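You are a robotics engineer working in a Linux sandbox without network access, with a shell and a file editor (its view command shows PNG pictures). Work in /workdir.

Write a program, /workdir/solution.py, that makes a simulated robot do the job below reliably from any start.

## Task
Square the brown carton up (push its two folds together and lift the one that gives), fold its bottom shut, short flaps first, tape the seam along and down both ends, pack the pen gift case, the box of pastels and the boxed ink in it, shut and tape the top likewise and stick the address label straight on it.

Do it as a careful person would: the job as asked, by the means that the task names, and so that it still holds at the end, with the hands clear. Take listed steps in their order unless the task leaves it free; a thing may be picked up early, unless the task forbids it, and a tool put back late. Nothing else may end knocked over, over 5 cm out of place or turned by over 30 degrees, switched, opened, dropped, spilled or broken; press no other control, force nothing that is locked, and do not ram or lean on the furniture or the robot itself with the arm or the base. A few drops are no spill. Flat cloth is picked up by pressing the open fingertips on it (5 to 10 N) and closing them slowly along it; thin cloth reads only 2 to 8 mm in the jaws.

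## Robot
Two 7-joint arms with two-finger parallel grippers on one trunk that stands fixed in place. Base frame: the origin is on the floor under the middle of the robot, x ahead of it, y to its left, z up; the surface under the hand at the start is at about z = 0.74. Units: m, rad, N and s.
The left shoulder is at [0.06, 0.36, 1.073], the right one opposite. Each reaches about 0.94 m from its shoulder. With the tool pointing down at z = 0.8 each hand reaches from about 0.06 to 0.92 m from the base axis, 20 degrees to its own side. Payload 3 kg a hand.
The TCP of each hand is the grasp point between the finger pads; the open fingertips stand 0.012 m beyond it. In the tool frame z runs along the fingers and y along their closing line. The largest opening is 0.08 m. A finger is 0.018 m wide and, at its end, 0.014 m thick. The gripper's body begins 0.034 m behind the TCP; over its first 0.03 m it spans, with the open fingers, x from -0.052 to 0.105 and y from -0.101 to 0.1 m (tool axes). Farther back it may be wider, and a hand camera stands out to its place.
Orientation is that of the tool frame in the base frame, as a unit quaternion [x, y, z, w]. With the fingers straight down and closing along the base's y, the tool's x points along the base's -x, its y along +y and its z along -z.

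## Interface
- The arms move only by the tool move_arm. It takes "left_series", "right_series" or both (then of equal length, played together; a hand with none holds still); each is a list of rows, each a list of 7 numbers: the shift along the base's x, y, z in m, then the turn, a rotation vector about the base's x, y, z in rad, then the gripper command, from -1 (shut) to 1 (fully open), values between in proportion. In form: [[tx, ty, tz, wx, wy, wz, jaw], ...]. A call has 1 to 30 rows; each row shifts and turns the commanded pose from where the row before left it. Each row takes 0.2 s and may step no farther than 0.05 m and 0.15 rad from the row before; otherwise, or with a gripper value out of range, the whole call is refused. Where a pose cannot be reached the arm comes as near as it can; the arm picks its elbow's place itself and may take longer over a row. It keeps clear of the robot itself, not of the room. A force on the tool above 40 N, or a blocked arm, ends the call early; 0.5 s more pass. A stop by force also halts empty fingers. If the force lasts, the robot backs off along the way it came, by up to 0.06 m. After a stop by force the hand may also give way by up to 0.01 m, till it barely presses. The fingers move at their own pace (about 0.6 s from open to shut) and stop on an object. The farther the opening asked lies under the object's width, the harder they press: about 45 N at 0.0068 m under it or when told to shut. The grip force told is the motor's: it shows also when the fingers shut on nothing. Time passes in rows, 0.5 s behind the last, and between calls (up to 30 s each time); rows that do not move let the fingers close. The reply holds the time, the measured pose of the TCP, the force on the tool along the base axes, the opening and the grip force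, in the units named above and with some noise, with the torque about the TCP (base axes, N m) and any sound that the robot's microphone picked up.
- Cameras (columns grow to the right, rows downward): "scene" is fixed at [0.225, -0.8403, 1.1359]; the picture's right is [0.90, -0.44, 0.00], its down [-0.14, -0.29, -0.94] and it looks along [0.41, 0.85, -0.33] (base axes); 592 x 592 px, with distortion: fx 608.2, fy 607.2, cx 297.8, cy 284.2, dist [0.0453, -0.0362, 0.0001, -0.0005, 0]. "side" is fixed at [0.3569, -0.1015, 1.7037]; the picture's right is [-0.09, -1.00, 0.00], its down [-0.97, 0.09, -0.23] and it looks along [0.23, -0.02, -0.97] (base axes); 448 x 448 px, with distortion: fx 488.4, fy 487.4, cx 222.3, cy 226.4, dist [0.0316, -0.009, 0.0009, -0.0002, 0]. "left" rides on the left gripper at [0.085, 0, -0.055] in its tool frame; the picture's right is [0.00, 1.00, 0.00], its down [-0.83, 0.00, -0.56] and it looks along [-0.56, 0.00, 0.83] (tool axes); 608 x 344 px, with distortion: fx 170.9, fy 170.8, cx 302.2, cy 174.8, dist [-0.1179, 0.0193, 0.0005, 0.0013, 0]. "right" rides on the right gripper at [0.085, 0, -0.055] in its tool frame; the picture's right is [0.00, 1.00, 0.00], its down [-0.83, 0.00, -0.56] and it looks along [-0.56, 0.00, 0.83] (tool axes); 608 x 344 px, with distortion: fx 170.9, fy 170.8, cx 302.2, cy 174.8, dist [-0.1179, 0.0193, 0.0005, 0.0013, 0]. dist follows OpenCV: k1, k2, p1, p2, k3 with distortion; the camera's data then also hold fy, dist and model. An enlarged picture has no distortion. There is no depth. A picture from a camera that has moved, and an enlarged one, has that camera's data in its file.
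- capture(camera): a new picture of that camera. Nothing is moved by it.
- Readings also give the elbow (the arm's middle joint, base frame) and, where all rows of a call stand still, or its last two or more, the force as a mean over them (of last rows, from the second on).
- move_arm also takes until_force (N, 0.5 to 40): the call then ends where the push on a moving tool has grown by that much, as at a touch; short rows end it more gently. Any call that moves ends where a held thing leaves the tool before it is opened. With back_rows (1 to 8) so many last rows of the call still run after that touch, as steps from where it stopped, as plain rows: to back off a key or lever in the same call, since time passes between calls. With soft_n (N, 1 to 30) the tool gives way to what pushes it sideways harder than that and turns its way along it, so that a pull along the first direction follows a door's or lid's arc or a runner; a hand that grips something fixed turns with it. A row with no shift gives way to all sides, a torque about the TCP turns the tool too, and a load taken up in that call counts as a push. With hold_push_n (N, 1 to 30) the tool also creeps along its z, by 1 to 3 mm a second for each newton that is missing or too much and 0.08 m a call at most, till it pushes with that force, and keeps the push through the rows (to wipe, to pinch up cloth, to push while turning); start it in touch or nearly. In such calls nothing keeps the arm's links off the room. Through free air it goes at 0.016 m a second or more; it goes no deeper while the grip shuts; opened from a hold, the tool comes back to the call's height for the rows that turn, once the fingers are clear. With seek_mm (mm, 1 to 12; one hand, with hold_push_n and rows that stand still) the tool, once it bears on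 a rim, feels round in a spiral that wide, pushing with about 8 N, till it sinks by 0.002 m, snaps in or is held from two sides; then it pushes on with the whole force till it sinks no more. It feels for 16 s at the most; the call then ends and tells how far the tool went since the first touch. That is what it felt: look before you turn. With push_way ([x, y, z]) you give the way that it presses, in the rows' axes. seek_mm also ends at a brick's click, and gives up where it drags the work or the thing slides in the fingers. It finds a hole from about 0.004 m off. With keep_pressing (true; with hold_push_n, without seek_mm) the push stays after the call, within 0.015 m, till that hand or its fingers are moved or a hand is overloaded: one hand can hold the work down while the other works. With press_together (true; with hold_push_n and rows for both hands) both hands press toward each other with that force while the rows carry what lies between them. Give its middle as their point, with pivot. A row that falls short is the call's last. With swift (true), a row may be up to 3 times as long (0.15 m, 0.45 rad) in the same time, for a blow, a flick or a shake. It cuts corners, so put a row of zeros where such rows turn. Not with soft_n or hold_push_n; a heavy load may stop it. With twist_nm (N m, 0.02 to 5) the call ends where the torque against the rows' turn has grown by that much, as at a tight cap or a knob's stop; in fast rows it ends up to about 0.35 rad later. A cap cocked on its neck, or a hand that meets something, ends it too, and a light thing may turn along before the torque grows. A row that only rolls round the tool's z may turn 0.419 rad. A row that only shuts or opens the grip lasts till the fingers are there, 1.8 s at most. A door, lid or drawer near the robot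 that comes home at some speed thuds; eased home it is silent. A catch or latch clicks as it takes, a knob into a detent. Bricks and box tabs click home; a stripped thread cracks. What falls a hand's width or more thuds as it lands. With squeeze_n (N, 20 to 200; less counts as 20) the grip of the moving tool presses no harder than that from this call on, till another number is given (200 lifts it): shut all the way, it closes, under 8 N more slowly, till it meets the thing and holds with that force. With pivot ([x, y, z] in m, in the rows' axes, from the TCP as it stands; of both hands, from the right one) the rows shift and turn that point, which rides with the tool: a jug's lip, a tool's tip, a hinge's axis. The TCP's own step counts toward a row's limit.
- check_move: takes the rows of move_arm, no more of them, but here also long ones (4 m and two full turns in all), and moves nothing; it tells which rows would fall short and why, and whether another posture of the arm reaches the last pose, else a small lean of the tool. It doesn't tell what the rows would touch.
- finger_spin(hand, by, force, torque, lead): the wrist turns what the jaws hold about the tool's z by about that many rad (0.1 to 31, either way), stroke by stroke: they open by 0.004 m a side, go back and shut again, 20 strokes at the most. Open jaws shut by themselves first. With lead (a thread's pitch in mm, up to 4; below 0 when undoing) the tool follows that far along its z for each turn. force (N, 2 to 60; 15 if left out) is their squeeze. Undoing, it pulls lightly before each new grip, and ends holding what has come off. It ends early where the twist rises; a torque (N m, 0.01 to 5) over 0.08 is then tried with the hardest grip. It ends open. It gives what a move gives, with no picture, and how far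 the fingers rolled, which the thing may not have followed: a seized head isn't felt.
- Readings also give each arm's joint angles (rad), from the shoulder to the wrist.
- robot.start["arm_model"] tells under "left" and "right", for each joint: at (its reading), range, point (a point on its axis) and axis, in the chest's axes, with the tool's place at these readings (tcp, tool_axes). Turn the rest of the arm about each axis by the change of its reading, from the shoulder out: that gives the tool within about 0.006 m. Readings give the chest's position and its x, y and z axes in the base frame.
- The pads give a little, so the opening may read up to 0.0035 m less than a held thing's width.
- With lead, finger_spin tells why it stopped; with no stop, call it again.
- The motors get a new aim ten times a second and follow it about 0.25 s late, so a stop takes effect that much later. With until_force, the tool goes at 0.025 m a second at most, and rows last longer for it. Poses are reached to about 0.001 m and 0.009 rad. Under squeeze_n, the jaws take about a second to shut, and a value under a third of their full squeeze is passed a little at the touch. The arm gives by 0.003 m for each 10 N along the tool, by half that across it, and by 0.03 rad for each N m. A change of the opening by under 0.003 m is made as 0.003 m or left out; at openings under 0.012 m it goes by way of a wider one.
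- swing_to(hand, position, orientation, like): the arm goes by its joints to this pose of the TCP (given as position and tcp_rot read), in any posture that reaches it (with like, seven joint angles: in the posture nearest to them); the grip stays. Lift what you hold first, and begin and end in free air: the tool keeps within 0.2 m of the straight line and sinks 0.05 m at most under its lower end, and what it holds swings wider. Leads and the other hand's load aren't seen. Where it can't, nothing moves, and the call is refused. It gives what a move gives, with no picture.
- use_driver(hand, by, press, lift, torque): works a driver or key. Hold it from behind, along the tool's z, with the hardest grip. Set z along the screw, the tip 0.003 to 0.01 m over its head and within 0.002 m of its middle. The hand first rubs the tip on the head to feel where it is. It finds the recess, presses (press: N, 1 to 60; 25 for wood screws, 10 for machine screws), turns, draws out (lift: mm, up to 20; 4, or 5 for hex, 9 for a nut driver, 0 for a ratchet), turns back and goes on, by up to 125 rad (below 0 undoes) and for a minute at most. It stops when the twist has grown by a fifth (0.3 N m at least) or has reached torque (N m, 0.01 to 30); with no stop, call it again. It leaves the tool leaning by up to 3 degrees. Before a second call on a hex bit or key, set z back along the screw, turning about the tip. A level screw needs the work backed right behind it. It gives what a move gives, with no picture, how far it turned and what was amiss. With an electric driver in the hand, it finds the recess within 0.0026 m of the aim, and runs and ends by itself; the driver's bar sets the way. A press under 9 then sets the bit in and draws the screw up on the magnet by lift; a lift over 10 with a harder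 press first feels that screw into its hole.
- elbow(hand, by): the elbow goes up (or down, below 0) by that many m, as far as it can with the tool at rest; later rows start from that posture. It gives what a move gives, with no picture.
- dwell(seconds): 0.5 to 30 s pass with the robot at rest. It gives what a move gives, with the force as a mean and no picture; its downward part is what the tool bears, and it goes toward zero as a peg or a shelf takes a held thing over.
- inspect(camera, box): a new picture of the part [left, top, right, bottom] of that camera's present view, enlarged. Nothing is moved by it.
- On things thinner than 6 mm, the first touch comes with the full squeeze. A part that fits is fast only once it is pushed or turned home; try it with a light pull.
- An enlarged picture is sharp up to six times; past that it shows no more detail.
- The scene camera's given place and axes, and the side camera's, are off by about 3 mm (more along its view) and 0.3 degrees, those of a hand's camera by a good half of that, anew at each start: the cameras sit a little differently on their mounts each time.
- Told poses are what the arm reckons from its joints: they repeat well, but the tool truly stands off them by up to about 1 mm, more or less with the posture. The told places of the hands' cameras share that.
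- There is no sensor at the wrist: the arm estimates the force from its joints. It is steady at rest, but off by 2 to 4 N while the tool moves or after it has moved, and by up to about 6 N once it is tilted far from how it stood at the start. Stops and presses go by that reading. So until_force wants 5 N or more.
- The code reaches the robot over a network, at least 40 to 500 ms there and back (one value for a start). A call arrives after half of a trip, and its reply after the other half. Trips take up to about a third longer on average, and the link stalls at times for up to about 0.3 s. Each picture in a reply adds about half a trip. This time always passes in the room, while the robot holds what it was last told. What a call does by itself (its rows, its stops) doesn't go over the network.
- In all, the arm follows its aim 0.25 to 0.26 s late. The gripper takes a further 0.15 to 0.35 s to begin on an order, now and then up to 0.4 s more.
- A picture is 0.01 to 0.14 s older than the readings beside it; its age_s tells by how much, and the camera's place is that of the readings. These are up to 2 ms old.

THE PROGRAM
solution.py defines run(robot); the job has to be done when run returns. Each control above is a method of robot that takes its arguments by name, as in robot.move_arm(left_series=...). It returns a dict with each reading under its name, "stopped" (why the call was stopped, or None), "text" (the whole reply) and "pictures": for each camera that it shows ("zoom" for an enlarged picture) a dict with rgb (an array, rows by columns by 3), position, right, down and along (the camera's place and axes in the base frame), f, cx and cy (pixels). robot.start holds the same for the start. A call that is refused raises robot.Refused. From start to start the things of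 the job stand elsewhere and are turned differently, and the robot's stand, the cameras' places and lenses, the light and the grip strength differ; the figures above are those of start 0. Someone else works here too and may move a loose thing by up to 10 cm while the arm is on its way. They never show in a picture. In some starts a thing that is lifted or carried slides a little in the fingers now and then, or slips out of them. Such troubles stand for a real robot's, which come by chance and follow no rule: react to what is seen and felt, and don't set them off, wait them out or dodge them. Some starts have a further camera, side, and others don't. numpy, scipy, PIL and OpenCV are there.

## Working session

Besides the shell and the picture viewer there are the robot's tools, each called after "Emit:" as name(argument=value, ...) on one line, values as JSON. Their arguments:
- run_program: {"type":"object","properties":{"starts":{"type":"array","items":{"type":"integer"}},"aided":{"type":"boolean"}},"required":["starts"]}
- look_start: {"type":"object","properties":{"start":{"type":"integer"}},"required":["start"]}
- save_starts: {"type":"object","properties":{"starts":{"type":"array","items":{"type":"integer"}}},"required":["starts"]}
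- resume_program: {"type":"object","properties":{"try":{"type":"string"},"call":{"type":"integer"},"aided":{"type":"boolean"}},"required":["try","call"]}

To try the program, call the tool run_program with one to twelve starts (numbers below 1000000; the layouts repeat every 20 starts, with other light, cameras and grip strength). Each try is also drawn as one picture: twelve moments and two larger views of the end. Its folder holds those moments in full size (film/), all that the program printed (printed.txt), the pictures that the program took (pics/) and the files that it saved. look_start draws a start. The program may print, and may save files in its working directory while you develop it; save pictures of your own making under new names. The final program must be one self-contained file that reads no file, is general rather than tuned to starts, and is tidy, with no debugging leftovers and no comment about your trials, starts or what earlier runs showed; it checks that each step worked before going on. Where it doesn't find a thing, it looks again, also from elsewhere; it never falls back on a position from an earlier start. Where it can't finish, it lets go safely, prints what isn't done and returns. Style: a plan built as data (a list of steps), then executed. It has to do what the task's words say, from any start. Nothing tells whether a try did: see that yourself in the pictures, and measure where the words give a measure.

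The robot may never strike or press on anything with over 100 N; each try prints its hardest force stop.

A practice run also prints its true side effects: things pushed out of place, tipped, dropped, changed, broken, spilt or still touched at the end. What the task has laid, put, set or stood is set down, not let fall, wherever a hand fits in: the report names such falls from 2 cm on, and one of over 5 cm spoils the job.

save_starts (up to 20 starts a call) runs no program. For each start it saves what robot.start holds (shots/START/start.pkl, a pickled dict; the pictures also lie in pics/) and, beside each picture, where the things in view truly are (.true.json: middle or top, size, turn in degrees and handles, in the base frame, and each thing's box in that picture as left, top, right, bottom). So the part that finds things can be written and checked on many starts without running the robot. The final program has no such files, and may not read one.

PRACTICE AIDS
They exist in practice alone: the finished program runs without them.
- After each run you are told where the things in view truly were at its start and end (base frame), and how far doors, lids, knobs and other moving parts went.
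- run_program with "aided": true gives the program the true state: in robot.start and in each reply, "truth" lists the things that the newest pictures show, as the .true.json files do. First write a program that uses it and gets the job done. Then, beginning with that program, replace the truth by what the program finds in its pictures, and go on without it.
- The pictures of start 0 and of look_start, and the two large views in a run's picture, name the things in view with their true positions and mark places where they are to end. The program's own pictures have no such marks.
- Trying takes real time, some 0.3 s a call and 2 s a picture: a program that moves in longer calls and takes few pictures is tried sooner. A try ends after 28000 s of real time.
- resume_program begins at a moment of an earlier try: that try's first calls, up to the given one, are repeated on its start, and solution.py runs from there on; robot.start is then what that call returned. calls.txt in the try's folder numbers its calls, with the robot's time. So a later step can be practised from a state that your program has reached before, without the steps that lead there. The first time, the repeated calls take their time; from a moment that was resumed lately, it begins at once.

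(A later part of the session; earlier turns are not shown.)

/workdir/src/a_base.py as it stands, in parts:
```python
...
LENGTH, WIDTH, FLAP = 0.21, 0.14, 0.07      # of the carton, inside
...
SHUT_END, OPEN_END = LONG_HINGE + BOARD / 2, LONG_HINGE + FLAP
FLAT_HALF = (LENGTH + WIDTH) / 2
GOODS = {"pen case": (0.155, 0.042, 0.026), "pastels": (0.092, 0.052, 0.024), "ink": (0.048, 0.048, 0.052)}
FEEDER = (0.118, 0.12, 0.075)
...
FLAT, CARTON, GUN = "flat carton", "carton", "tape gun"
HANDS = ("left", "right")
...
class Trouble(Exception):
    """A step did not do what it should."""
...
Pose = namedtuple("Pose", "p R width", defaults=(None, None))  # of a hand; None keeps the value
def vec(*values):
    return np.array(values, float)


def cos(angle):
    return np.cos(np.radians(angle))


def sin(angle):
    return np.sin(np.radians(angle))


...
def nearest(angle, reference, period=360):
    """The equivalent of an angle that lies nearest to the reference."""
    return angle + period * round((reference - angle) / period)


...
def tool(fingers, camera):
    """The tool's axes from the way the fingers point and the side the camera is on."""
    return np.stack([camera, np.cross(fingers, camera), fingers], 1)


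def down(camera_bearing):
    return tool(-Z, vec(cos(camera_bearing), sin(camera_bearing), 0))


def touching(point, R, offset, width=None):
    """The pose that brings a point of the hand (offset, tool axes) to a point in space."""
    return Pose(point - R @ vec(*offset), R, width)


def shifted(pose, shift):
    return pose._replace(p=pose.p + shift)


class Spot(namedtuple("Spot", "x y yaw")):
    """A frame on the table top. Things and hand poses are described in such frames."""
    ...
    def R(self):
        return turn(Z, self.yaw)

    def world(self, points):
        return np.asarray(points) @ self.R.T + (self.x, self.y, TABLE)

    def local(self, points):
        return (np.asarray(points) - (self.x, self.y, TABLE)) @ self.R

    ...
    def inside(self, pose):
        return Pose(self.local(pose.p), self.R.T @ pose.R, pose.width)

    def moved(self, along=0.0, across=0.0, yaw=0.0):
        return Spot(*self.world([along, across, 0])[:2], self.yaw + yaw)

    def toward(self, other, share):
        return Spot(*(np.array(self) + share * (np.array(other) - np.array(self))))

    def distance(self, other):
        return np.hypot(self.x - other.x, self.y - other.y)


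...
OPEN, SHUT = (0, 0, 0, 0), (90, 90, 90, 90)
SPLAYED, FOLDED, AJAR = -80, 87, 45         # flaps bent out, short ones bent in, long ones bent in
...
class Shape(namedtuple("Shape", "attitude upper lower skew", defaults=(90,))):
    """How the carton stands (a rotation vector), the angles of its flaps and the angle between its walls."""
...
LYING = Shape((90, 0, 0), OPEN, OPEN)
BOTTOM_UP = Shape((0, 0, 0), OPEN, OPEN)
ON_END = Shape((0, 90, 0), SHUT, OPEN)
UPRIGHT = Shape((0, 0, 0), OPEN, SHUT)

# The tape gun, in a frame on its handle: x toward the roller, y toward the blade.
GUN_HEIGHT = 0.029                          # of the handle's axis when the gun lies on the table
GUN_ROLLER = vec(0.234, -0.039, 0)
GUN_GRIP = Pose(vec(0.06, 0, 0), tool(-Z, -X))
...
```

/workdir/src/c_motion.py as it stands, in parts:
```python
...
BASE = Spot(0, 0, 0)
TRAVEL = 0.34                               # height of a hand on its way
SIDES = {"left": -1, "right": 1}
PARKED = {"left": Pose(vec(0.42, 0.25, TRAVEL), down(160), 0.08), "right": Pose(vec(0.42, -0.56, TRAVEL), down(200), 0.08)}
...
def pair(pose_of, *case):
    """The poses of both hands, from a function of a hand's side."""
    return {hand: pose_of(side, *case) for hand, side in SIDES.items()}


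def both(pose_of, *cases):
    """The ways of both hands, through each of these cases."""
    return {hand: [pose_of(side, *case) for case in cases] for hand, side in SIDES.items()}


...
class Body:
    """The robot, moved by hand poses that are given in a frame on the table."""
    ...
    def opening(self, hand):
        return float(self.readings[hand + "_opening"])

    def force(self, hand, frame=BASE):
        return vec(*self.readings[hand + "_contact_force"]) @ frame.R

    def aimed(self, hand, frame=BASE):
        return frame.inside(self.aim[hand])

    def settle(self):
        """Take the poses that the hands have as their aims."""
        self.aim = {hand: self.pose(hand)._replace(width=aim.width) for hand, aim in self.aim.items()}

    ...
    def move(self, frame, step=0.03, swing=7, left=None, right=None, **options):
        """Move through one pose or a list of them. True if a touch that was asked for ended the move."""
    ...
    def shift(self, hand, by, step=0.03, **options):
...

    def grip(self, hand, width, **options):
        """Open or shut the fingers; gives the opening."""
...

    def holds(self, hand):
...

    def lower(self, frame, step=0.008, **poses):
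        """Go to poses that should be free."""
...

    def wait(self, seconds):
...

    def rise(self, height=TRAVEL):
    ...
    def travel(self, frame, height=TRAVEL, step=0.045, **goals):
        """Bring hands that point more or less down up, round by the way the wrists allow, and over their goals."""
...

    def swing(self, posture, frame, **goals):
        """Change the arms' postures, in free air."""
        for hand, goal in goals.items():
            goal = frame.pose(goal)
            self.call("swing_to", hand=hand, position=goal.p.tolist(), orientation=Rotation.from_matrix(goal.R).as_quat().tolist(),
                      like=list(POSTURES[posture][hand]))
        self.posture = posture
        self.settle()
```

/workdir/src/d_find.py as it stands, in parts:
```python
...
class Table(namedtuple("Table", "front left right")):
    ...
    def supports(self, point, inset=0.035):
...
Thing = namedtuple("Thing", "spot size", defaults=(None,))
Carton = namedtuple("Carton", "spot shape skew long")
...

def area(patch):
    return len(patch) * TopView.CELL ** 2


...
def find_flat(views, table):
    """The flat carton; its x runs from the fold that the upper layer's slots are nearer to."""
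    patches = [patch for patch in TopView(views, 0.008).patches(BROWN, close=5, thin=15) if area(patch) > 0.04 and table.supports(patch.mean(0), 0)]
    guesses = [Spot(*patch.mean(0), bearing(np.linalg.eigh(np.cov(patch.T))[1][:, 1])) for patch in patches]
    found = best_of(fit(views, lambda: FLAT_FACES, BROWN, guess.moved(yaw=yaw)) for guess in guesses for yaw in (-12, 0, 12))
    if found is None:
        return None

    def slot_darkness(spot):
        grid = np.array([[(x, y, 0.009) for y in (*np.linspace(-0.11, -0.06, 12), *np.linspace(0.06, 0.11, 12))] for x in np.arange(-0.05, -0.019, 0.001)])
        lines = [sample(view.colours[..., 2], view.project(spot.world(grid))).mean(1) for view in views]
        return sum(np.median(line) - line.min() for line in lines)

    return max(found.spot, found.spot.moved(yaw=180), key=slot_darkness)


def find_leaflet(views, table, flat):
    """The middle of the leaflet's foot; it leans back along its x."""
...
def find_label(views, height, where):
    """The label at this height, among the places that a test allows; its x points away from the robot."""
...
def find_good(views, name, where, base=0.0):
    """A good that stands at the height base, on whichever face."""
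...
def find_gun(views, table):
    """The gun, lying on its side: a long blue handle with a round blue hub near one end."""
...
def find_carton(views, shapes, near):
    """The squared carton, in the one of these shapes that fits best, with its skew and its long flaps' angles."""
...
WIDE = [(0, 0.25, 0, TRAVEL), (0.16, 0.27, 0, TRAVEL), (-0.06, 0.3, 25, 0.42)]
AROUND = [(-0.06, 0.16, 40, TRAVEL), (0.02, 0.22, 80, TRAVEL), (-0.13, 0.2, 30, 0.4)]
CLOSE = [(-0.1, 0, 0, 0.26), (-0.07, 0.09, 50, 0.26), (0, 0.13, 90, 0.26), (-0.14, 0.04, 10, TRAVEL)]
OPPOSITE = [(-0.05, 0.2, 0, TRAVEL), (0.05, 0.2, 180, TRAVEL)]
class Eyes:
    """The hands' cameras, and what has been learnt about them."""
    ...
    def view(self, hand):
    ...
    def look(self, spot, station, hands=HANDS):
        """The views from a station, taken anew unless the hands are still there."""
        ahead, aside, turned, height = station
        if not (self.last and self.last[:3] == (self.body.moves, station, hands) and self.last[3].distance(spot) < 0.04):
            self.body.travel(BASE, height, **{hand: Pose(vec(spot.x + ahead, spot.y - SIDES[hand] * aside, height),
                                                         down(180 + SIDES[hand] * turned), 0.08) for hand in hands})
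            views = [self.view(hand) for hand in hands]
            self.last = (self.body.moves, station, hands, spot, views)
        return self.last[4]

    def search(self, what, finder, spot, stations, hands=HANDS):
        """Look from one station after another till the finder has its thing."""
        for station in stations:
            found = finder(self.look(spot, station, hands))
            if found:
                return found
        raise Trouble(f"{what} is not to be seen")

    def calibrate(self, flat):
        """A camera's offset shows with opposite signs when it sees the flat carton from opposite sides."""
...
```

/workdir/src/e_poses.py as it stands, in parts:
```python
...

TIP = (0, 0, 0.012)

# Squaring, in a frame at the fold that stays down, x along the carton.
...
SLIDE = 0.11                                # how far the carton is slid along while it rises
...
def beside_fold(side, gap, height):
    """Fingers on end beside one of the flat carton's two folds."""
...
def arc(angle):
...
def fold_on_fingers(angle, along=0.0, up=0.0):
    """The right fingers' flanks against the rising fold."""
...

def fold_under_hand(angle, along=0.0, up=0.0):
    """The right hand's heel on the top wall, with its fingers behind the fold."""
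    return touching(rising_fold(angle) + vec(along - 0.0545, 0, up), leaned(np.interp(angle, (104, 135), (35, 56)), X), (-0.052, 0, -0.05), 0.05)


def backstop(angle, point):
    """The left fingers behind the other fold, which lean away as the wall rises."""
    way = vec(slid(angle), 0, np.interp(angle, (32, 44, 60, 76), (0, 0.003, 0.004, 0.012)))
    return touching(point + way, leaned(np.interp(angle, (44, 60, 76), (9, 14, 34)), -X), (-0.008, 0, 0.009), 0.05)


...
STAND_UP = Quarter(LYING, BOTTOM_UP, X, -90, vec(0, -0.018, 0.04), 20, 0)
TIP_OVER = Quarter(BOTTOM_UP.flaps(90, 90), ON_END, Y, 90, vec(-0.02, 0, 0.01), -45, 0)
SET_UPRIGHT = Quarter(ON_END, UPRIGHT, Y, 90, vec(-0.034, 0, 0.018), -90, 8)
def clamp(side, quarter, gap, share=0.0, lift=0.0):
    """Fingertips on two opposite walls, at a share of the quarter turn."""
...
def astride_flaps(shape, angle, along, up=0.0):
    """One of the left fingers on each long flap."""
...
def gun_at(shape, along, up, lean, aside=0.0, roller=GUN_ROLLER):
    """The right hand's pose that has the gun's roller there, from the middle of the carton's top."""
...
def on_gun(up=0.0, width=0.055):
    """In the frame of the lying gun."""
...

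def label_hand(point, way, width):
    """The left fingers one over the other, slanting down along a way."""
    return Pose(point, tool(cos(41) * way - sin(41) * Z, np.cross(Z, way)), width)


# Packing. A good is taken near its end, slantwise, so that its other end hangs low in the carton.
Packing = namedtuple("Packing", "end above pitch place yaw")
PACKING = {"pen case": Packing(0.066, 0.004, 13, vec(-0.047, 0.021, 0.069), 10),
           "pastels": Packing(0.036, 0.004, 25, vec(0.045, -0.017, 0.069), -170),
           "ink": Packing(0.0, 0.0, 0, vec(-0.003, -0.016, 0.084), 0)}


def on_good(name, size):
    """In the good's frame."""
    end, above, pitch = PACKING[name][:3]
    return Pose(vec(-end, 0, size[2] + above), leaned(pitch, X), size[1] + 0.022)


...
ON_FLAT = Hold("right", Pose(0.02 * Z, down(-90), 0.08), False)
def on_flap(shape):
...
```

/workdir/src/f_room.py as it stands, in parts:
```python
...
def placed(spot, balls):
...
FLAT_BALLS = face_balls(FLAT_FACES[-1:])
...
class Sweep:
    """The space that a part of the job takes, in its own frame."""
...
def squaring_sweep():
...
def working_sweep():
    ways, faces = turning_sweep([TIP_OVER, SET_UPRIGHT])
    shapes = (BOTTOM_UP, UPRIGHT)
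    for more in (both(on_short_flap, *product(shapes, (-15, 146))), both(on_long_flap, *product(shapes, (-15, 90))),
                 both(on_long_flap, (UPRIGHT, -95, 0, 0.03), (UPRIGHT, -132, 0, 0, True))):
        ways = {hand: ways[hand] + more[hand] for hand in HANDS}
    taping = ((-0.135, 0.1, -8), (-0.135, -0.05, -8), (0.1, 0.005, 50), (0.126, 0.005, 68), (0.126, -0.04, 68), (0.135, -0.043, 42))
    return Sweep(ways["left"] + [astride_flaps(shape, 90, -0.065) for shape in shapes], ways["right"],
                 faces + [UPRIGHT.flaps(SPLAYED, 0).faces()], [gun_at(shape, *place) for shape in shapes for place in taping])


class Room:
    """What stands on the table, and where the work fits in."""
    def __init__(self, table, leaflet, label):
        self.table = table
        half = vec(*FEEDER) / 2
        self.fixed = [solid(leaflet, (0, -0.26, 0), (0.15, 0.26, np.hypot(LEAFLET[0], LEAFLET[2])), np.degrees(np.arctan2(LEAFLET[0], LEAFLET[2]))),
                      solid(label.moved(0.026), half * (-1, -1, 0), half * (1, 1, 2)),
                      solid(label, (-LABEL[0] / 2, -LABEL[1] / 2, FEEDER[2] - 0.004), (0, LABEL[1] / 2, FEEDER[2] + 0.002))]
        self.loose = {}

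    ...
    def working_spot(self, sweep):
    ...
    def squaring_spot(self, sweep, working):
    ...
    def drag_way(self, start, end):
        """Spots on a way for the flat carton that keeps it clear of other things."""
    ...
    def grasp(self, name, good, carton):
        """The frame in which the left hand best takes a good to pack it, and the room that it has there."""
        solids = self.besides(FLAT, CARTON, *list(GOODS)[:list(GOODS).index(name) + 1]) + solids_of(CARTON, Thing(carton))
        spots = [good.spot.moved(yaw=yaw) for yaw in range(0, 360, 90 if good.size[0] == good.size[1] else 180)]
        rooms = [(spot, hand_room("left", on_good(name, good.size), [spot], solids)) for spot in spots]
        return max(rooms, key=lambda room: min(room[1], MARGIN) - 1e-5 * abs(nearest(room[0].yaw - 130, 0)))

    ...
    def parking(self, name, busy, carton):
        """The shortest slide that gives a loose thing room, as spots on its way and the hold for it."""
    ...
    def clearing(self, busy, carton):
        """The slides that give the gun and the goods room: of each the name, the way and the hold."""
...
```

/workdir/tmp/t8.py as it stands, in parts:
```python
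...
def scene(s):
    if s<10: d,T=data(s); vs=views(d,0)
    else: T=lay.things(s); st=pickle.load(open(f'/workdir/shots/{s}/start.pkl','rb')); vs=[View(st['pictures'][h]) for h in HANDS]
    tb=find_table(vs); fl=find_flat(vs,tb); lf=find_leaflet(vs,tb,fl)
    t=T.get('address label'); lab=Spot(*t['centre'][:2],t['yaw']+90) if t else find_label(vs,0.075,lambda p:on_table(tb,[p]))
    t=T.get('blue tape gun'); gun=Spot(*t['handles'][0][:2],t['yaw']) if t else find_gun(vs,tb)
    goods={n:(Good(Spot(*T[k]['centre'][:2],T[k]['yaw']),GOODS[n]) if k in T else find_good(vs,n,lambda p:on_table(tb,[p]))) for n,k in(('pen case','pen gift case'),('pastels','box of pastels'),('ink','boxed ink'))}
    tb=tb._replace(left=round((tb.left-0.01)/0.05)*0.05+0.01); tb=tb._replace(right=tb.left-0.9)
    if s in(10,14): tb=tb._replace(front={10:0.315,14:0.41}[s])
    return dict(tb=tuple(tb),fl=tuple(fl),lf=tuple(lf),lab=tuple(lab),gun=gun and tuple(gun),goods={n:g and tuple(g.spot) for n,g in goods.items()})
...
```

```bash
cd /workdir && python3 - <<'EOF'
p='src/f_room.py'; s=open(p).read()
s=s.replace('''    return Sweep(ways["left"] + [astride_flaps(shape, 90, -0.065) for shape in shapes], ways["right"],''','''    left = [astride_flaps(shape, 90, -0.065) for shape in shapes] + [laying_label(0.062, 0.024), laying_label(0.11, 0.04)]
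    return Sweep(ways["left"] + left, ways["right"],''')
s=s.replace('''        self.table = table
        half''','''        self.table, self.label = table, label
        half''')
open(p,'w').write(s)
p='src/e_poses.py'; s=open(p).read()
s=s.replace('''def label_hand(point, way, width):
    """The left fingers one over the other, slanting down along a way."""
    return Pose(point, tool(cos(41) * way - sin(41) * Z, np.cross(Z, way)), width)
''','''def label_hand(point, way, width):
    """The left fingers one over the other, slanting down along a way."""
    return Pose(point, tool(cos(41) * way - sin(41) * Z, np.cross(Z, way)), width)


def at_feeder(ahead, up, width=0.0):
    """In the frame of the label on its feeder."""
    return label_hand(vec(ahead, 0, FEEDER[2] + up), X, width)


def laying_label(along, up, width=0.0):
    return label_hand(vec(along, 0, 2 * SHUT_END + up), -X, width)


def dabbing(along, up):
    return touching(vec(along, 0, 2 * SHUT_END + up), down(0), TIP, 0.03)
''')
open(p,'w').write(s)
p='src/d_find.py'; s=open(p).read()
s=s.replace('''            self.body.travel(BASE, height, **{hand: Pose(vec(spot.x + ahead, spot.y - SIDES[hand] * aside, height),
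                                                         down(180 + SIDES[hand] * turned), 0.08) for hand in hands})
''','''            poses = {hand: Pose(vec(spot.x + ahead, spot.y - SIDES[hand] * aside, height), down(180 + SIDES[hand] * turned), 0.08) for hand in hands}
            self.body.travel(BASE, height, **{**PARKED, **poses})
''')
open(p,'w').write(s)
EOF
cat > src/g_job.py <<'EOF'


# ---------------------------------------------------------------- the job

def require(holds, trouble):
    if not holds:
        raise Trouble(trouble)


class Job:
    """What is known of the table, and the steps of the job."""

    def __init__(self, robot):
        self.body = Body(robot)
        self.eyes = Eyes(self.body)
        self.room = self.carton = None
        self.working = self.squaring = self.drag = None
        self.gun_spots = {}
        self.taken_from = None

    # ---- looking

    def finder(self, name):
        table = self.room.table
        if name == FLAT:
            return lambda views: find_flat(views, table)
        if name == GUN:
            return lambda views: find_gun(views, table)
        return lambda views: find_good(views, name, lambda point: table.supports(point, 0))

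    def find(self, name, hand="left"):
        """Look for a loose thing again."""
        spot = self.room.loose[name].spot
        stations, hands = (AROUND, HANDS) if name == FLAT else (CLOSE, (hand,))
        self.room.loose[name] = self.eyes.search(name, self.finder(name), spot.moved(0.07 * (name == GUN)), stations, hands)
        return self.room.loose[name]

    def hover(self, name, hand, pose, spot):
        """Bring a hand over a pose in a loose thing's frame and look once more. Gives that frame."""
        above = shifted(pose, 0.08 * Z)
        self.body.travel(spot, LOW_TRAVEL, **{hand: above})
        self.body.move(spot, 0.04, **{hand: above})
        seen = self.finder(name)([self.eyes.view(hand)])
        if not seen:
            return spot
        self.room.loose[name] = seen
        now = seen.spot._replace(yaw=nearest(seen.spot.yaw, spot.yaw, symmetry(seen)))
        require(now.distance(spot) < 0.02 and abs(now.yaw - spot.yaw) < 20, f"the {name} is not where it was")
        return now

    def observe(self, *shapes):
        """Find the squared carton. True if it has the first of these shapes rather than another."""
        near = self.carton.spot
        self.carton = self.eyes.search(CARTON, lambda views: find_carton(views, shapes, near), near, AROUND)
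        return self.carton.shape == shapes[0]

    def survey(self):
        def search(what, finder):
            return self.eyes.search(what, finder, Spot(0.42, -0.17, 0), WIDE)

        table = search("table", find_table)
        flat = search(FLAT, lambda views: find_flat(views, table))
        leaflet = search("leaflet", lambda views: find_leaflet(views, table, flat.spot))
        label = search("label", lambda views: find_label(views, FEEDER[2], lambda point: table.supports(point, 0)))
        self.room = Room(table, leaflet, label)
        self.room.loose = {FLAT: flat, **{name: search(name, self.finder(name)) for name in (GUN, *GOODS)}}
        self.gun_spots["home"] = self.room.loose[GUN].spot
        self.eyes.calibrate(flat.spot)

    # ---- making room

    def slide(self, hold, way):
        """From over a thing at the first spot, take hold of it and slide it through the others."""
        body, (hand, pose, pinch), start = self.body, hold, way[0]
        body.move(start, 0.04, **{hand: shifted(pose, 0.045 * Z)})
        if pinch:
            body.lower(start, **{hand: pose})
            require(body.grip(hand, 0.0, squeeze_n=20) > 0.002, "the fingers shut on nothing")
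        else:
            body.lower(start, **{hand: shifted(pose, 0.008 * Z)})
            require(body.move(start, 0.003, **{hand: shifted(pose, -0.007 * Z)}, until_force=7), "the fingers met nothing")
            body.shift(hand, -0.001 * Z)
        held = body.aimed(hand, start)
        body.move(BASE, 0.008, 2.5, **{hand: [BASE.inside(spot.pose(held)) for spot in way[1:]]})
        if pinch:
            body.grip(hand, pose.width)
        body.shift(hand, 0.06 * Z)

    def make_room(self):
        room, squaring, working = self.room, squaring_sweep(), working_sweep()
        self.working = room.working_spot(working)
        self.squaring = room.squaring_spot(squaring, self.working)
        drag = room.drag_way(room.loose[FLAT].spot, self.squaring.moved(FLAT_HALF))
        busy = np.vstack([placed(self.squaring, squaring.low), placed(self.working, working.low), *(placed(spot, FLAT_BALLS) for spot in drag)])
        for name, way, hold in room.clearing(busy, self.working):
            require(self.find(name, hold.hand).spot.distance(way[0]) < 0.02, f"the {name} is not where it was")
            self.slide(hold, [self.hover(name, hold.hand, hold.pose, way[0]), *way[1:]])
            room.loose[name] = room.loose[name]._replace(spot=way[-1])
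            require(self.find(name, hold.hand).spot.distance(way[-1]) < 0.02, f"the {name} did not slide along")
        self.gun_spots["aside"] = room.loose[GUN].spot

    def place_flat(self):
        goal = self.squaring.moved(FLAT_HALF)
        for _ in range(3):
            flat = self.find(FLAT).spot
            if flat.distance(goal) < 0.012 and abs(nearest(flat.yaw - goal.yaw, 0)) < 4:
                return
            self.body.travel(flat, left=PARKED["left"]._replace(p=flat.local(BASE.world(PARKED["left"].p)), R=flat.R.T @ PARKED["left"].R), right=ON_FLAT.pose)
            self.slide(ON_FLAT, [flat, *self.room.drag_way(flat, goal)])
            self.room.loose[FLAT] = Thing(goal)
        raise Trouble("the flat carton does not come to its place")

    # ---- squaring

    def lift_fold(self, frame):
        """Push the two folds together and lift the right one till the creases give."""
        body = self.body
        body.travel(frame, **pair(beside_fold, 0.016, 0.1))
        body.move(frame, 0.04, **pair(beside_fold, 0.016, 0.04))
        body.lower(frame, left=beside_fold(-1, 0.016, 0.006), right=beside_fold(1, 0.016, 0.0035))
        body.shift("left", -0.012 * Z, 0.002, until_force=6)
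        left, right = body.aimed("left", frame), beside_fold(1, 0.002, 0.0035)
        body.move(frame, 0.003, left=shifted(left, 0.014 * X), right=right)
        require((body.force("right", frame) - body.force("left", frame))[0] > 12, "the folds are not between the hands")

        def lifted(angle, eased):
            return shifted(right, arc(angle) - arc(2) + eased * X)

        body.move(frame, 0.002, right=lifted(12, 0))
        body.move(frame, 0.003, left=shifted(left, 0.009 * X), right=lifted(12, 0.005))
        body.move(frame, 0.008, right=[*(lifted(angle, 0.005) for angle in (18, 24, 30, 35)),
                                       *(lifted(angle, 0.009) for angle in (28, 22, 15)), lifted(15, 0.03)])

    def raise_walls(self, frame):
        """Push the lifted fold on till the walls stand, and past that, so that they spring back to square."""
        body = self.body
        body.move(frame, 0.01, right=[fold_on_fingers(11, 0.02, 0.01), fold_on_fingers(11, 0.008)])
        require(body.move(frame, 0.003, right=fold_on_fingers(11, -0.02), until_force=7), "the fold has not come up")
        frame = frame.moved((body.aimed("right", frame).p - fold_on_fingers(11).p)[0])
        left = body.aimed("left", frame)
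        point, angles = left.p + left.R @ BACKSTOP, (15, 20, 26, 32, 38, 44, 50, 56, 60, 64, 70, 76, 81, 86)
        body.move(frame, 0.003, right=fold_on_fingers(11, -0.006))
        body.move(frame, 0.01, left=[backstop(angle, point) for angle in angles], right=[fold_on_fingers(angle, -0.005) for angle in angles])
        self.carton = Carton(frame.moved(SLIDE + LENGTH / 2), LYING, 90, (0, 0))
        body.move(frame, 0.003, right=fold_under_hand(86, -0.005))
        require(body.force("right")[2] > 8, "the walls have not come up")
        body.move(frame, 0.02, left=[shifted(backstop(86, point), vec(-back, 0, up)) for back, up in ((0.015, 0.01), (0.04, 0.12), (0.2, 0.2))])
        body.move(frame, 0.008, 3.4, right=[fold_under_hand(angle, np.interp(angle, (97, 115), (-0.005, -0.001))) for angle in range(92, 123, 6)])
        hand = body.aimed("right", frame)
        body.move(frame, 0.003, right=[shifted(hand, arc(angle) - arc(125)) for angle in (130, 135, 140, 145)], until_force=10)
        body.wait(5)
        hand = shifted(body.aimed("right", frame), -arc(135) - 0.001 * Z)
        body.move(frame, 0.008, right=[shifted(hand, arc(angle)) for angle in (130, 124, 118, 112, 106, 100, 95, 90)])
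        body.shift("right", 0.01 * Z, 0.003)
        body.move(frame, 0.02, right=[shifted(hand, arc(90) + vec(0.01, 0, 0.03)), shifted(hand, arc(90) + vec(0.1, 0, 0.09))._replace(R=down(0))])

    def square_up(self):
        self.place_flat()
        frame = self.room.loose[FLAT].spot.moved(-FLAT_HALF)
        self.lift_fold(frame)
        self.raise_walls(frame)
        self.observe(LYING)
        require(abs(self.carton.skew - 90) < 10, "the carton is not square")
        del self.room.loose[FLAT]

    # ---- turning and folding

    def turn_between_hands(self, quarter):
        body, frame = self.body, self.carton.spot
        body.swing("level", frame, **pair(level_lookout, quarter))
        body.move(frame, **both(clamp, (quarter, 0.03, 0, 0.08), (quarter, 0.018, 0, 0.02)))
        body.move(frame, 0.015, **pair(clamp, quarter, 0.012))
        require(body.move(frame, 0.002, **pair(clamp, quarter, -0.01), until_force=6), "the carton is not between the hands")
        gap = np.mean([side * (body.aimed(hand, frame).p - clamp(side, quarter, 0).p) @ quarter.axis for hand, side in SIDES.items()]) - 0.0027
        body.move(frame, 0.002, **pair(clamp, quarter, gap))
        body.move(frame, 0.005, **pair(clamp, quarter, gap, 0, 0.02))
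        body.move(frame, 0.02, 6.3, **both(clamp, *[(quarter, gap, share, 0.02) for share in np.linspace(0, 1, 19)[1:]]))
        body.move(frame, 0.004, **pair(clamp, quarter, gap, 1))
        body.move(frame, 0.005, **pair(clamp, quarter, 0.02, 1))
        body.move(frame, **pair(clamp, quarter, 0.035, 1, 0.08))
        body.move(frame, **pair(level_lookout, quarter))

    def quarter_turn(self, quarter):
        if not self.observe(quarter.after, quarter.before):
            self.turn_between_hands(quarter)
            require(self.observe(quarter.after, quarter.before), "the carton has not turned over")

    def bring_in_line(self, shape):
        """Slide the carton by a long flap till its seam points at the right shoulder."""
        for _ in range(3):
            self.observe(shape)
            spot = self.carton.spot._replace(yaw=nearest(self.carton.spot.yaw, self.working.yaw + 20, 180))
            self.carton = self.carton._replace(spot=spot)
            if spot.distance(self.working) < 0.012 and abs(spot.yaw - self.working.yaw) < 4:
                return
            self.body.travel(BASE, left=PARKED["left"], right=BASE.inside(spot.pose(on_flap(shape).pose)))
            self.slide(on_flap(shape), [spot.toward(self.working, share) for share in np.linspace(0, 1, 6)])
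            self.carton = self.carton._replace(spot=self.working)
        raise Trouble("the carton does not come to its place")

    def fold_short_flaps(self, shape, beyond, seconds):
        """Fold them in beyond the level and hold them there, so that they spring back to it."""
        self.observe(shape)
        body, frame = self.body, self.carton.spot

        def flaps(angles):
            return both(on_short_flap, *[(shape, angle) for angle in angles])

        body.travel(frame, **pair(on_short_flap, shape, -15, 0.08))
        body.move(frame, 0.04, **pair(on_short_flap, shape, -15, 0.05))
        body.lower(frame, **pair(on_short_flap, shape, -12))
        body.move(frame, 0.01, **flaps(range(0, 127, 7)))
        body.move(frame, 0.002, **flaps(np.linspace(130, beyond, 5)), until_force=10)
        body.wait(seconds)
        body.move(frame, 0.015, **both(on_short_flap, *[(shape, angle) for angle in range(135, 70, -12)], (shape, 70, 0.1)))
        require(self.observe(shape.flaps(shape.upper[0], FOLDED), shape), "the short flaps do not stay in")

    def fold_long_flaps(self, shape):
        self.observe(shape)
        body, frame = self.body, self.carton.spot
        start, away = shape.upper[0] - 15, 0.03 * (shape.upper[0] < 0)
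        body.travel(frame, **pair(on_long_flap, shape, start, 0.14, away))
        body.move(frame, 0.03, **pair(on_long_flap, shape, start, 0.05, away))
        body.lower(frame, **pair(on_long_flap, shape, start, 0, away))
        body.move(frame, 0.007, 2.9, **both(on_long_flap, *[(shape, angle) for angle in range(start, 91, 5)]))
        body.wait(8)
        body.move(frame, 0.015, **both(on_long_flap, *[(shape, angle) for angle in range(80, 29, -10)], (shape, 20, 0.06), (shape, 0, 0.08)))
        require(self.observe(shape.flaps(AJAR, FOLDED), shape) and min(self.carton.long) > 25, "the long flaps do not stay in")

    def splay_long_flaps(self):
        """Bend them outward, so that a hand can reach into the carton."""
        self.observe(UPRIGHT)
        body, frame = self.body, self.carton.spot

        def flaps(angles):
            return both(on_long_flap, *[(UPRIGHT, angle, 0, 0, True) for angle in angles])

        body.travel(frame, **pair(on_long_flap, UPRIGHT, 14, 0.08, 0, True))
        body.move(frame, 0.04, **pair(on_long_flap, UPRIGHT, 14, 0.04, 0, True))
        body.lower(frame, **pair(on_long_flap, UPRIGHT, 14, 0, 0, True))
        body.move(frame, 0.008, **flaps(np.linspace(8, -132, 20)))
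        body.wait(3)
        body.move(frame, 0.012, **flaps(np.linspace(-122, -30, 6)))
        require(self.observe(UPRIGHT.flaps(SPLAYED, 0), UPRIGHT), "the long flaps do not stay out")

    # ---- taping

    def take_gun(self):
        body = self.body
        if not body.holds("right"):
            spot = self.hover(GUN, "right", on_gun(), self.find(GUN, "right").spot)
            body.move(spot, right=on_gun(0.04))
            body.lower(spot, right=on_gun())
            require(0.018 < body.grip("right", 0.0, squeeze_n=200) < 0.027, "the gun's handle is not in the fingers")
            body.move(spot, 0.006, right=on_gun(0.02, 0.0))
            body.move(spot, 0.015, right=on_gun(0.1, 0.0))
            body.move(BASE, 0.02, right=carrying_gun(spot))

    def lay_gun_down(self, where):
        body, spot = self.body, self.gun_spots[where]
        self.take_gun()
        body.move(BASE, 0.02, 4.6, right=carrying_gun(spot))
        body.move(spot, 0.02, right=[on_gun(0.1, 0.0), on_gun(0.012, 0.0)])
        body.move(spot, 0.003, right=on_gun(-0.008, 0.0), until_force=6)
        body.grip("right", on_gun().width)
        body.shift("right", 0.08 * Z)
        self.room.loose[GUN] = Thing(spot)
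        lies = self.find(GUN, "right").spot
        require(lies.distance(spot) < 0.025 and abs(nearest(lies.yaw - spot.yaw, 0)) < 12, "the gun is not in its place")

    def feel(self, frame, pose_at, places, back, force):
        """Step the gun through places till it is pushed back with that force. Gives that place."""
        body = self.body
        body.move(frame, 0.004, right=pose_at(places[0]))
        free = body.force("right", frame) @ back
        for place in places[1:]:
            body.move(frame, 0.004, right=pose_at(place))
            if body.force("right", frame) @ back - free > force:
                return place
        raise Trouble("the gun's roller meets nothing")

    def tape(self, shape):
        """Up the far end, along the seam toward the robot and down the near end, while the left hand holds the flaps."""
        body, roller = self.body, GUN_ROLLER
        if not body.holds("right"):
            self.observe(shape.flaps(AJAR, FOLDED))
        frame = self.carton.spot

        def gun(along, up, lean, aside=0):
            return gun_at(shape, along / 1000, up / 1000, lean, aside / 1000, roller)

        def roll(*places, step=0.004, swing=3.4):
            body.move(frame, step, swing, right=[gun(*place) for place in places])

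        self.take_gun()
        body.travel(frame, left=Pose(vec(0, -0.2, TRAVEL), down(0), 0.08))
        roll((0, 100, 0, 120), (-137, 100, -8), (-137, -50, -8), step=0.018, swing=4.6)
        body.move(frame, left=[astride_flaps(shape, 35, 0.04, 0.08), astride_flaps(shape, 35, 0.04, 0.015)])
        body.move(frame, 0.008, left=[astride_flaps(shape, angle, 0.04) for angle in range(35, 91, 11)])
        body.move(frame, 0.003, left=astride_flaps(shape, 90, 0.04, -0.009))

        wall = self.feel(frame, lambda along: gun(along, -50, -8), np.arange(-130, -100, 2.5), -X, 5)
        body.heard = ""
        roll((wall, 8, -8), (wall + 3, 19, -8), (-95, 22, -5))
        top = self.feel(frame, lambda up: gun(-95, up, -5), np.arange(20, -4, -2), Z, 5)
        roll((-85, top, -2))
        body.move(frame, 0.02, left=[astride_flaps(shape, 90, 0.04, 0.03), shifted(astride_flaps(shape, 90, 0.04, 0.08), -0.15 * Y)])
        roll((-40, top, 3), (0, top, 6), (50, top, 12), (95, top, 20), (100, top - 5, 50), step=0.008, swing=2.6)
        require("rip" in body.heard, "no tape came off the roll")

        body.move(frame, 0.02, left=[astride_flaps(shape, 90, -0.065, 0.08), astride_flaps(shape, 90, -0.065, 0.01)])
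        body.move(frame, 0.004, left=astride_flaps(shape, 90, -0.065, -0.011))
        roll((100, top - 7, 68), (107, top - 8, 68), (112, 16, 68), (126, 5, 68))
        wall = self.feel(frame, lambda along: gun(along, -10, 68), np.r_[126, np.arange(120, 104, -2)], X, 7)
        roll((wall, -40, 68))
        body.heard = ""
        roll((wall + 6, -42, 55), (wall + 8, -43, 42), (wall + 20, -44, 42), (wall + 17, 40, 32), step=0.01, swing=5)
        require("snap" in body.heard, "the tape is not cut")
        body.move(frame, 0.02, left=[astride_flaps(shape, 90, -0.065, 0.05), Pose(vec(-0.03, -0.2, TRAVEL), down(0), 0.08)])
        roll((100, 100, 20, 40), (0, 100, 0, 120), step=0.02, swing=4.6)

    def check_shut(self, shape):
        require(self.observe(shape.flaps(90, 90), shape.flaps(AJAR, FOLDED)), "the tape does not hold the flaps")

    # ---- packing

    def take_good(self, name):
        body, room = self.body, self.room
        good = self.find(name)
        if room.grasp(name, good, self.carton.spot)[1] < 0:
            way, hold = room.parking(name, placed(self.carton.spot, working_sweep().low), self.carton.spot)
            self.slide(hold, [self.hover(name, hold.hand, hold.pose, way[0]), *way[1:]])
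            room.loose[name] = good._replace(spot=way[-1])
            good = self.find(name)
        pose = on_good(name, good.size)
        spot = self.hover(name, "left", pose, room.grasp(name, good, self.carton.spot)[0])
        body.move(spot, left=shifted(pose, 0.025 * Z))
        body.lower(spot, left=pose)
        require(abs(body.grip("left", 0.0, squeeze_n=20) - good.size[1]) < 0.008, f"the {name} is not in the fingers")
        self.taken_from = spot.pose(pose)
        body.shift("left", 0.03 * Z, 0.01)

    def pack(self, name):
        body, packing = self.body, PACKING[name]
        if not body.holds("left"):
            self.observe(UPRIGHT.flaps(SPLAYED, 0))
            self.room.loose[CARTON] = Thing(self.carton.spot)
            self.take_good(name)
        frame, pose = self.carton.spot, Pose(packing.place, down(packing.yaw), 0.0)
        body.travel(frame, LOW_TRAVEL, 0.02, left=pose)
        body.move(frame, 0.015, left=shifted(pose, 0.03 * Z))
        body.move(frame, 0.005, left=pose, until_force=8)
        require(body.holds("left"), f"the {name} has left the fingers")
        body.grip("left", body.opening("left") + 0.007)
        body.shift("left", 0.03 * Z, 0.008)
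        del self.room.loose[name]

    # ---- labelling

    def take_label(self):
        body, room = self.body, self.room
        frame = self.eyes.search("label", lambda views: find_label(views, FEEDER[2], lambda point: room.table.supports(point, 0)), room.label, CLOSE, ("left",))
        body.travel(frame, LOW_TRAVEL, left=at_feeder(-0.11, 0.12, 0.04))
        body.move(frame, left=[at_feeder(-0.11, 0.12, 0.04), at_feeder(-0.1, 0.011, 0.04)])
        body.lower(frame, left=at_feeder(-0.053, 0.011, 0.04))
        body.grip("left", 0.0, squeeze_n=200)
        body.move(frame, 0.004, left=[at_feeder(-0.05, 0.028), at_feeder(-0.043, 0.065)])
        body.move(frame, 0.008, left=at_feeder(-0.05, 0.13))

    def stick_label(self):
        body = self.body
        self.observe(SEALED)
        frame = self.carton.spot
        self.take_label()
        body.travel(frame, LOW_TRAVEL, 0.02, left=laying_label(0.02, 0.12))
        body.move(frame, 0.015, left=laying_label(0.02, 0.12))
        body.move(frame, 0.004, left=[laying_label(*place) for place in ((0.018, 0.082), (0.03, 0.066), (0.042, 0.048), (0.05, 0.03), (0.052, 0.024))])
        body.grip("left", 0.008)
        body.move(frame, 0.004, left=[laying_label(0.07, 0.026, 0.008), laying_label(0.1, 0.04, 0.008)])
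        body.move(frame, 0.015, left=laying_label(0.13, 0.12, 0.008))

    def press_label(self):
        body, carton = self.body, self.carton.spot
        label = self.eyes.search("label", lambda views: find_label(views, 2 * SHUT_END, lambda point: Spot(*point, 0).distance(carton) < 0.08), carton, AROUND)
        frame = label._replace(yaw=nearest(label.yaw, carton.yaw, 180))
        body.travel(BASE, left=BASE.inside(frame.pose(dabbing(0, 0.03))), right=PARKED["right"])
        for along in (0, -0.022, -0.044, 0.022, 0.044):
            body.move(frame, 0.04, left=dabbing(along, 0.008))
            require(body.move(frame, 0.004, left=dabbing(along, -0.012), until_force=8), "the fingers do not meet the label")
            body.move(frame, left=dabbing(along, 0.008))
        require(abs(frame.yaw - carton.yaw) < 8, "the label is askew")

    # ---- ending, and troubles

    def stand_clear(self):
        self.body.travel(BASE, **PARKED)

    def back_off(self):
        """After a trouble, draw the empty hands back and raise both."""
        body = self.body
        body.settle()
        empty = [hand for hand in HANDS if not (body.holds(hand) and body.aimed(hand).p[2] > 0.06)]
        for hand in empty:
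            if body.aim[hand].width < 0.01:
                body.grip(hand, min(body.opening(hand) + 0.02, 0.08))
        if empty:
            body.move(BASE, 0.01, **{hand: shifted(body.aimed(hand), -0.04 * body.aim[hand].R[:, 2]) for hand in empty})
        body.rise()

    def let_go(self):
        """Put back what the hands hold, and leave them clear."""
        body = self.body
        if body.holds("left") and self.taken_from:
            pose = BASE.inside(self.taken_from)._replace(width=0.0)
            body.travel(BASE, left=pose)
            body.move(BASE, 0.02, left=shifted(pose, 0.03 * Z))
            body.move(BASE, 0.005, left=pose, until_force=6)
            body.grip("left", self.taken_from.width)
        if body.holds("right"):
            self.lay_gun_down("home")
        self.stand_clear()


Step = namedtuple("Step", "says do arguments", defaults=((),))
PLAN = [
    Step("look over the table", Job.survey),
    Step("make room", Job.make_room),
    Step("square the carton up", Job.square_up),
    Step("stand it bottom up", Job.quarter_turn, (STAND_UP,)),
    Step("bring it in line", Job.bring_in_line, (BOTTOM_UP,)),
    Step("fold the bottom's short flaps", Job.fold_short_flaps, (BOTTOM_UP, 160, 0.5)),
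    Step("fold the bottom's long flaps", Job.fold_long_flaps, (BOTTOM_UP.flaps(0, FOLDED),)),
    Step("tape the bottom", Job.tape, (BOTTOM_UP,)),
    Step("lay the gun aside", Job.lay_gun_down, ("aside",)),
    Step("see that the bottom stays shut", Job.check_shut, (BOTTOM_UP,)),
    Step("tip the carton on its end", Job.quarter_turn, (TIP_OVER,)),
    Step("set it upright", Job.quarter_turn, (SET_UPRIGHT,)),
    Step("bring it in line again", Job.bring_in_line, (UPRIGHT,)),
    Step("open the top wide", Job.splay_long_flaps),
    *(Step(f"pack the {name}", Job.pack, (name,)) for name in GOODS),
    Step("fold the top's short flaps", Job.fold_short_flaps, (UPRIGHT.flaps(SPLAYED, 0), 146, 12)),
    Step("fold the top's long flaps", Job.fold_long_flaps, (UPRIGHT.flaps(SPLAYED, FOLDED),)),
    Step("tape the top", Job.tape, (UPRIGHT,)),
    Step("put the gun back", Job.lay_gun_down, ("home",)),
    Step("see that the top stays shut", Job.check_shut, (UPRIGHT,)),
    Step("stick the label on", Job.stick_label),
    Step("press the label down", Job.press_label),
    Step("take the hands away", Job.stand_clear),
]
ATTEMPTS = 4


def attempt(robot, says, action, *arguments):
    """True if the action went through; else its trouble is printed."""
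    try:
        action(*arguments)
    except (Trouble, robot.Refused) as trouble:
        print(f"{says}: {trouble}")
        return False
    return True


def perform(robot, job, step):
    for _ in range(ATTEMPTS):
        if attempt(robot, step.says, step.do, job, *step.arguments):
            return True
        attempt(robot, "back off", job.back_off)
    return False


def run(robot):
    job = Job(robot)
    for index, step in enumerate(PLAN):
        if not perform(robot, job, step):
            attempt(robot, "let go", job.let_go)
            print("Not done:", "; ".join(later.says for later in PLAN[index:]))
            return
    print("Done.")
EOF
python3 - <<'EOF'
import os; os.chdir('/workdir')
def sub(p,*pairs):
    s=open(p).read()
    for a,b in pairs:
        assert a in s,(p,a); s=s.replace(a,b)
    open(p,'w').write(s)
sub('src/a_base.py',("UPRIGHT = Shape((0, 0, 0), OPEN, SHUT)\n","UPRIGHT = Shape((0, 0, 0), OPEN, SHUT)\nSEALED = Shape((0, 0, 0), SHUT, SHUT)\n"))
sub('src/c_motion.py',("TRAVEL = 0.34                               # height of a hand on its way","TRAVEL, LOW_TRAVEL = 0.34, 0.26             # heights of a hand on its way"))
sub('src/d_find.py',("0, 0.26), (-0.07, 0.09, 50, 0.26), (0, 0.13, 90, 0.26)","0, LOW_TRAVEL), (-0.07, 0.09, 50, LOW_TRAVEL), (0, 0.13, 90, LOW_TRAVEL)"),
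 ("    return max(found.spot, found.spot.moved(yaw=180), key=slot_darkness)","    return Thing(max(found.spot, found.spot.moved(yaw=180), key=slot_darkness))"),
 ('f"{what} is not to be seen"','f"the {what} is not to be seen"'),
 ('''def area(patch):''','''def symmetry(thing):
    """The least turn that leaves a thing as it was."""
    return 360 if thing.size is None else 90 if thing.size[0] == thing.size[1] else 180


def area(patch):'''))
sub('src/f_room.py',("90 if good.size[0] == good.size[1] else 180","symmetry(good)"))
sub('src/e_poses.py',("TIP = (0, 0, 0.012)\n","TIP, BACKSTOP = (0, 0, 0.012), (-0.008, 0, 0.009)   # points of the fingers, in the tool's axes\n"),("-X), (-0.008, 0, 0.009), 0.05)","-X), BACKSTOP, 0.05)"),
 ("def fold_under_hand(angle, along=0.0, up=0.0):","def fold_under_hand(angle, up=0.0):"),("vec(along - 0.0545, 0, up)","vec(-0.0545, 0, up)"),
 ('''def label_hand(point''','''def carrying_gun(spot):
    """In the base frame: the gun as it lies at that spot, but raised and drawn back."""
    return Pose(vec(0.45, spot.y, TRAVEL), spot.R @ GUN_GRIP.R, 0.0)


def label_hand(point'''))
sub('src/g_job.py',('''self.body.travel(flat, left=PARKED["left"]._replace(p=flat.local(BASE.world(PARKED["left"].p)), R=flat.R.T @ PARKED["left"].R), right=ON_FLAT.pose)''','''self.body.travel_alone(flat, "right", ON_FLAT.pose)'''),
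 ('''self.body.travel(BASE, left=PARKED["left"], right=BASE.inside(spot.pose(on_flap(shape).pose)))''','''self.body.travel_alone(spot, "right", on_flap(shape).pose)'''),
 ('''body.travel(BASE, left=BASE.inside(frame.pose(dabbing(0, 0.03))), right=PARKED["right"])''','''body.travel_alone(frame, "left", dabbing(0, 0.03))'''),
 ('''self.body.travel(spot, LOW_TRAVEL, **{hand: above})''','''self.body.travel_alone(spot, hand, above, LOW_TRAVEL)'''))
sub('src/c_motion.py',('''    def swing(self, posture''','''    def travel_alone(self, frame, hand, goal, height=TRAVEL):
        """Bring one hand over its goal, and the other out of its way."""
        self.travel(BASE, height, **{**PARKED, hand: BASE.inside(frame.pose(goal))})

    def swing(self, posture'''))
EOF
cat > dev/edit.py <<'EOF'
import os
def sub(p,*pairs):
    p=os.path.join('/workdir/src',p) if '/' not in p else p
    s=open(p).read()
    for a,b in pairs:
        assert a in s,(p,a); s=s.replace(a,b)
    open(p,'w').write(s)
EOF
```

```text
(no output)
```

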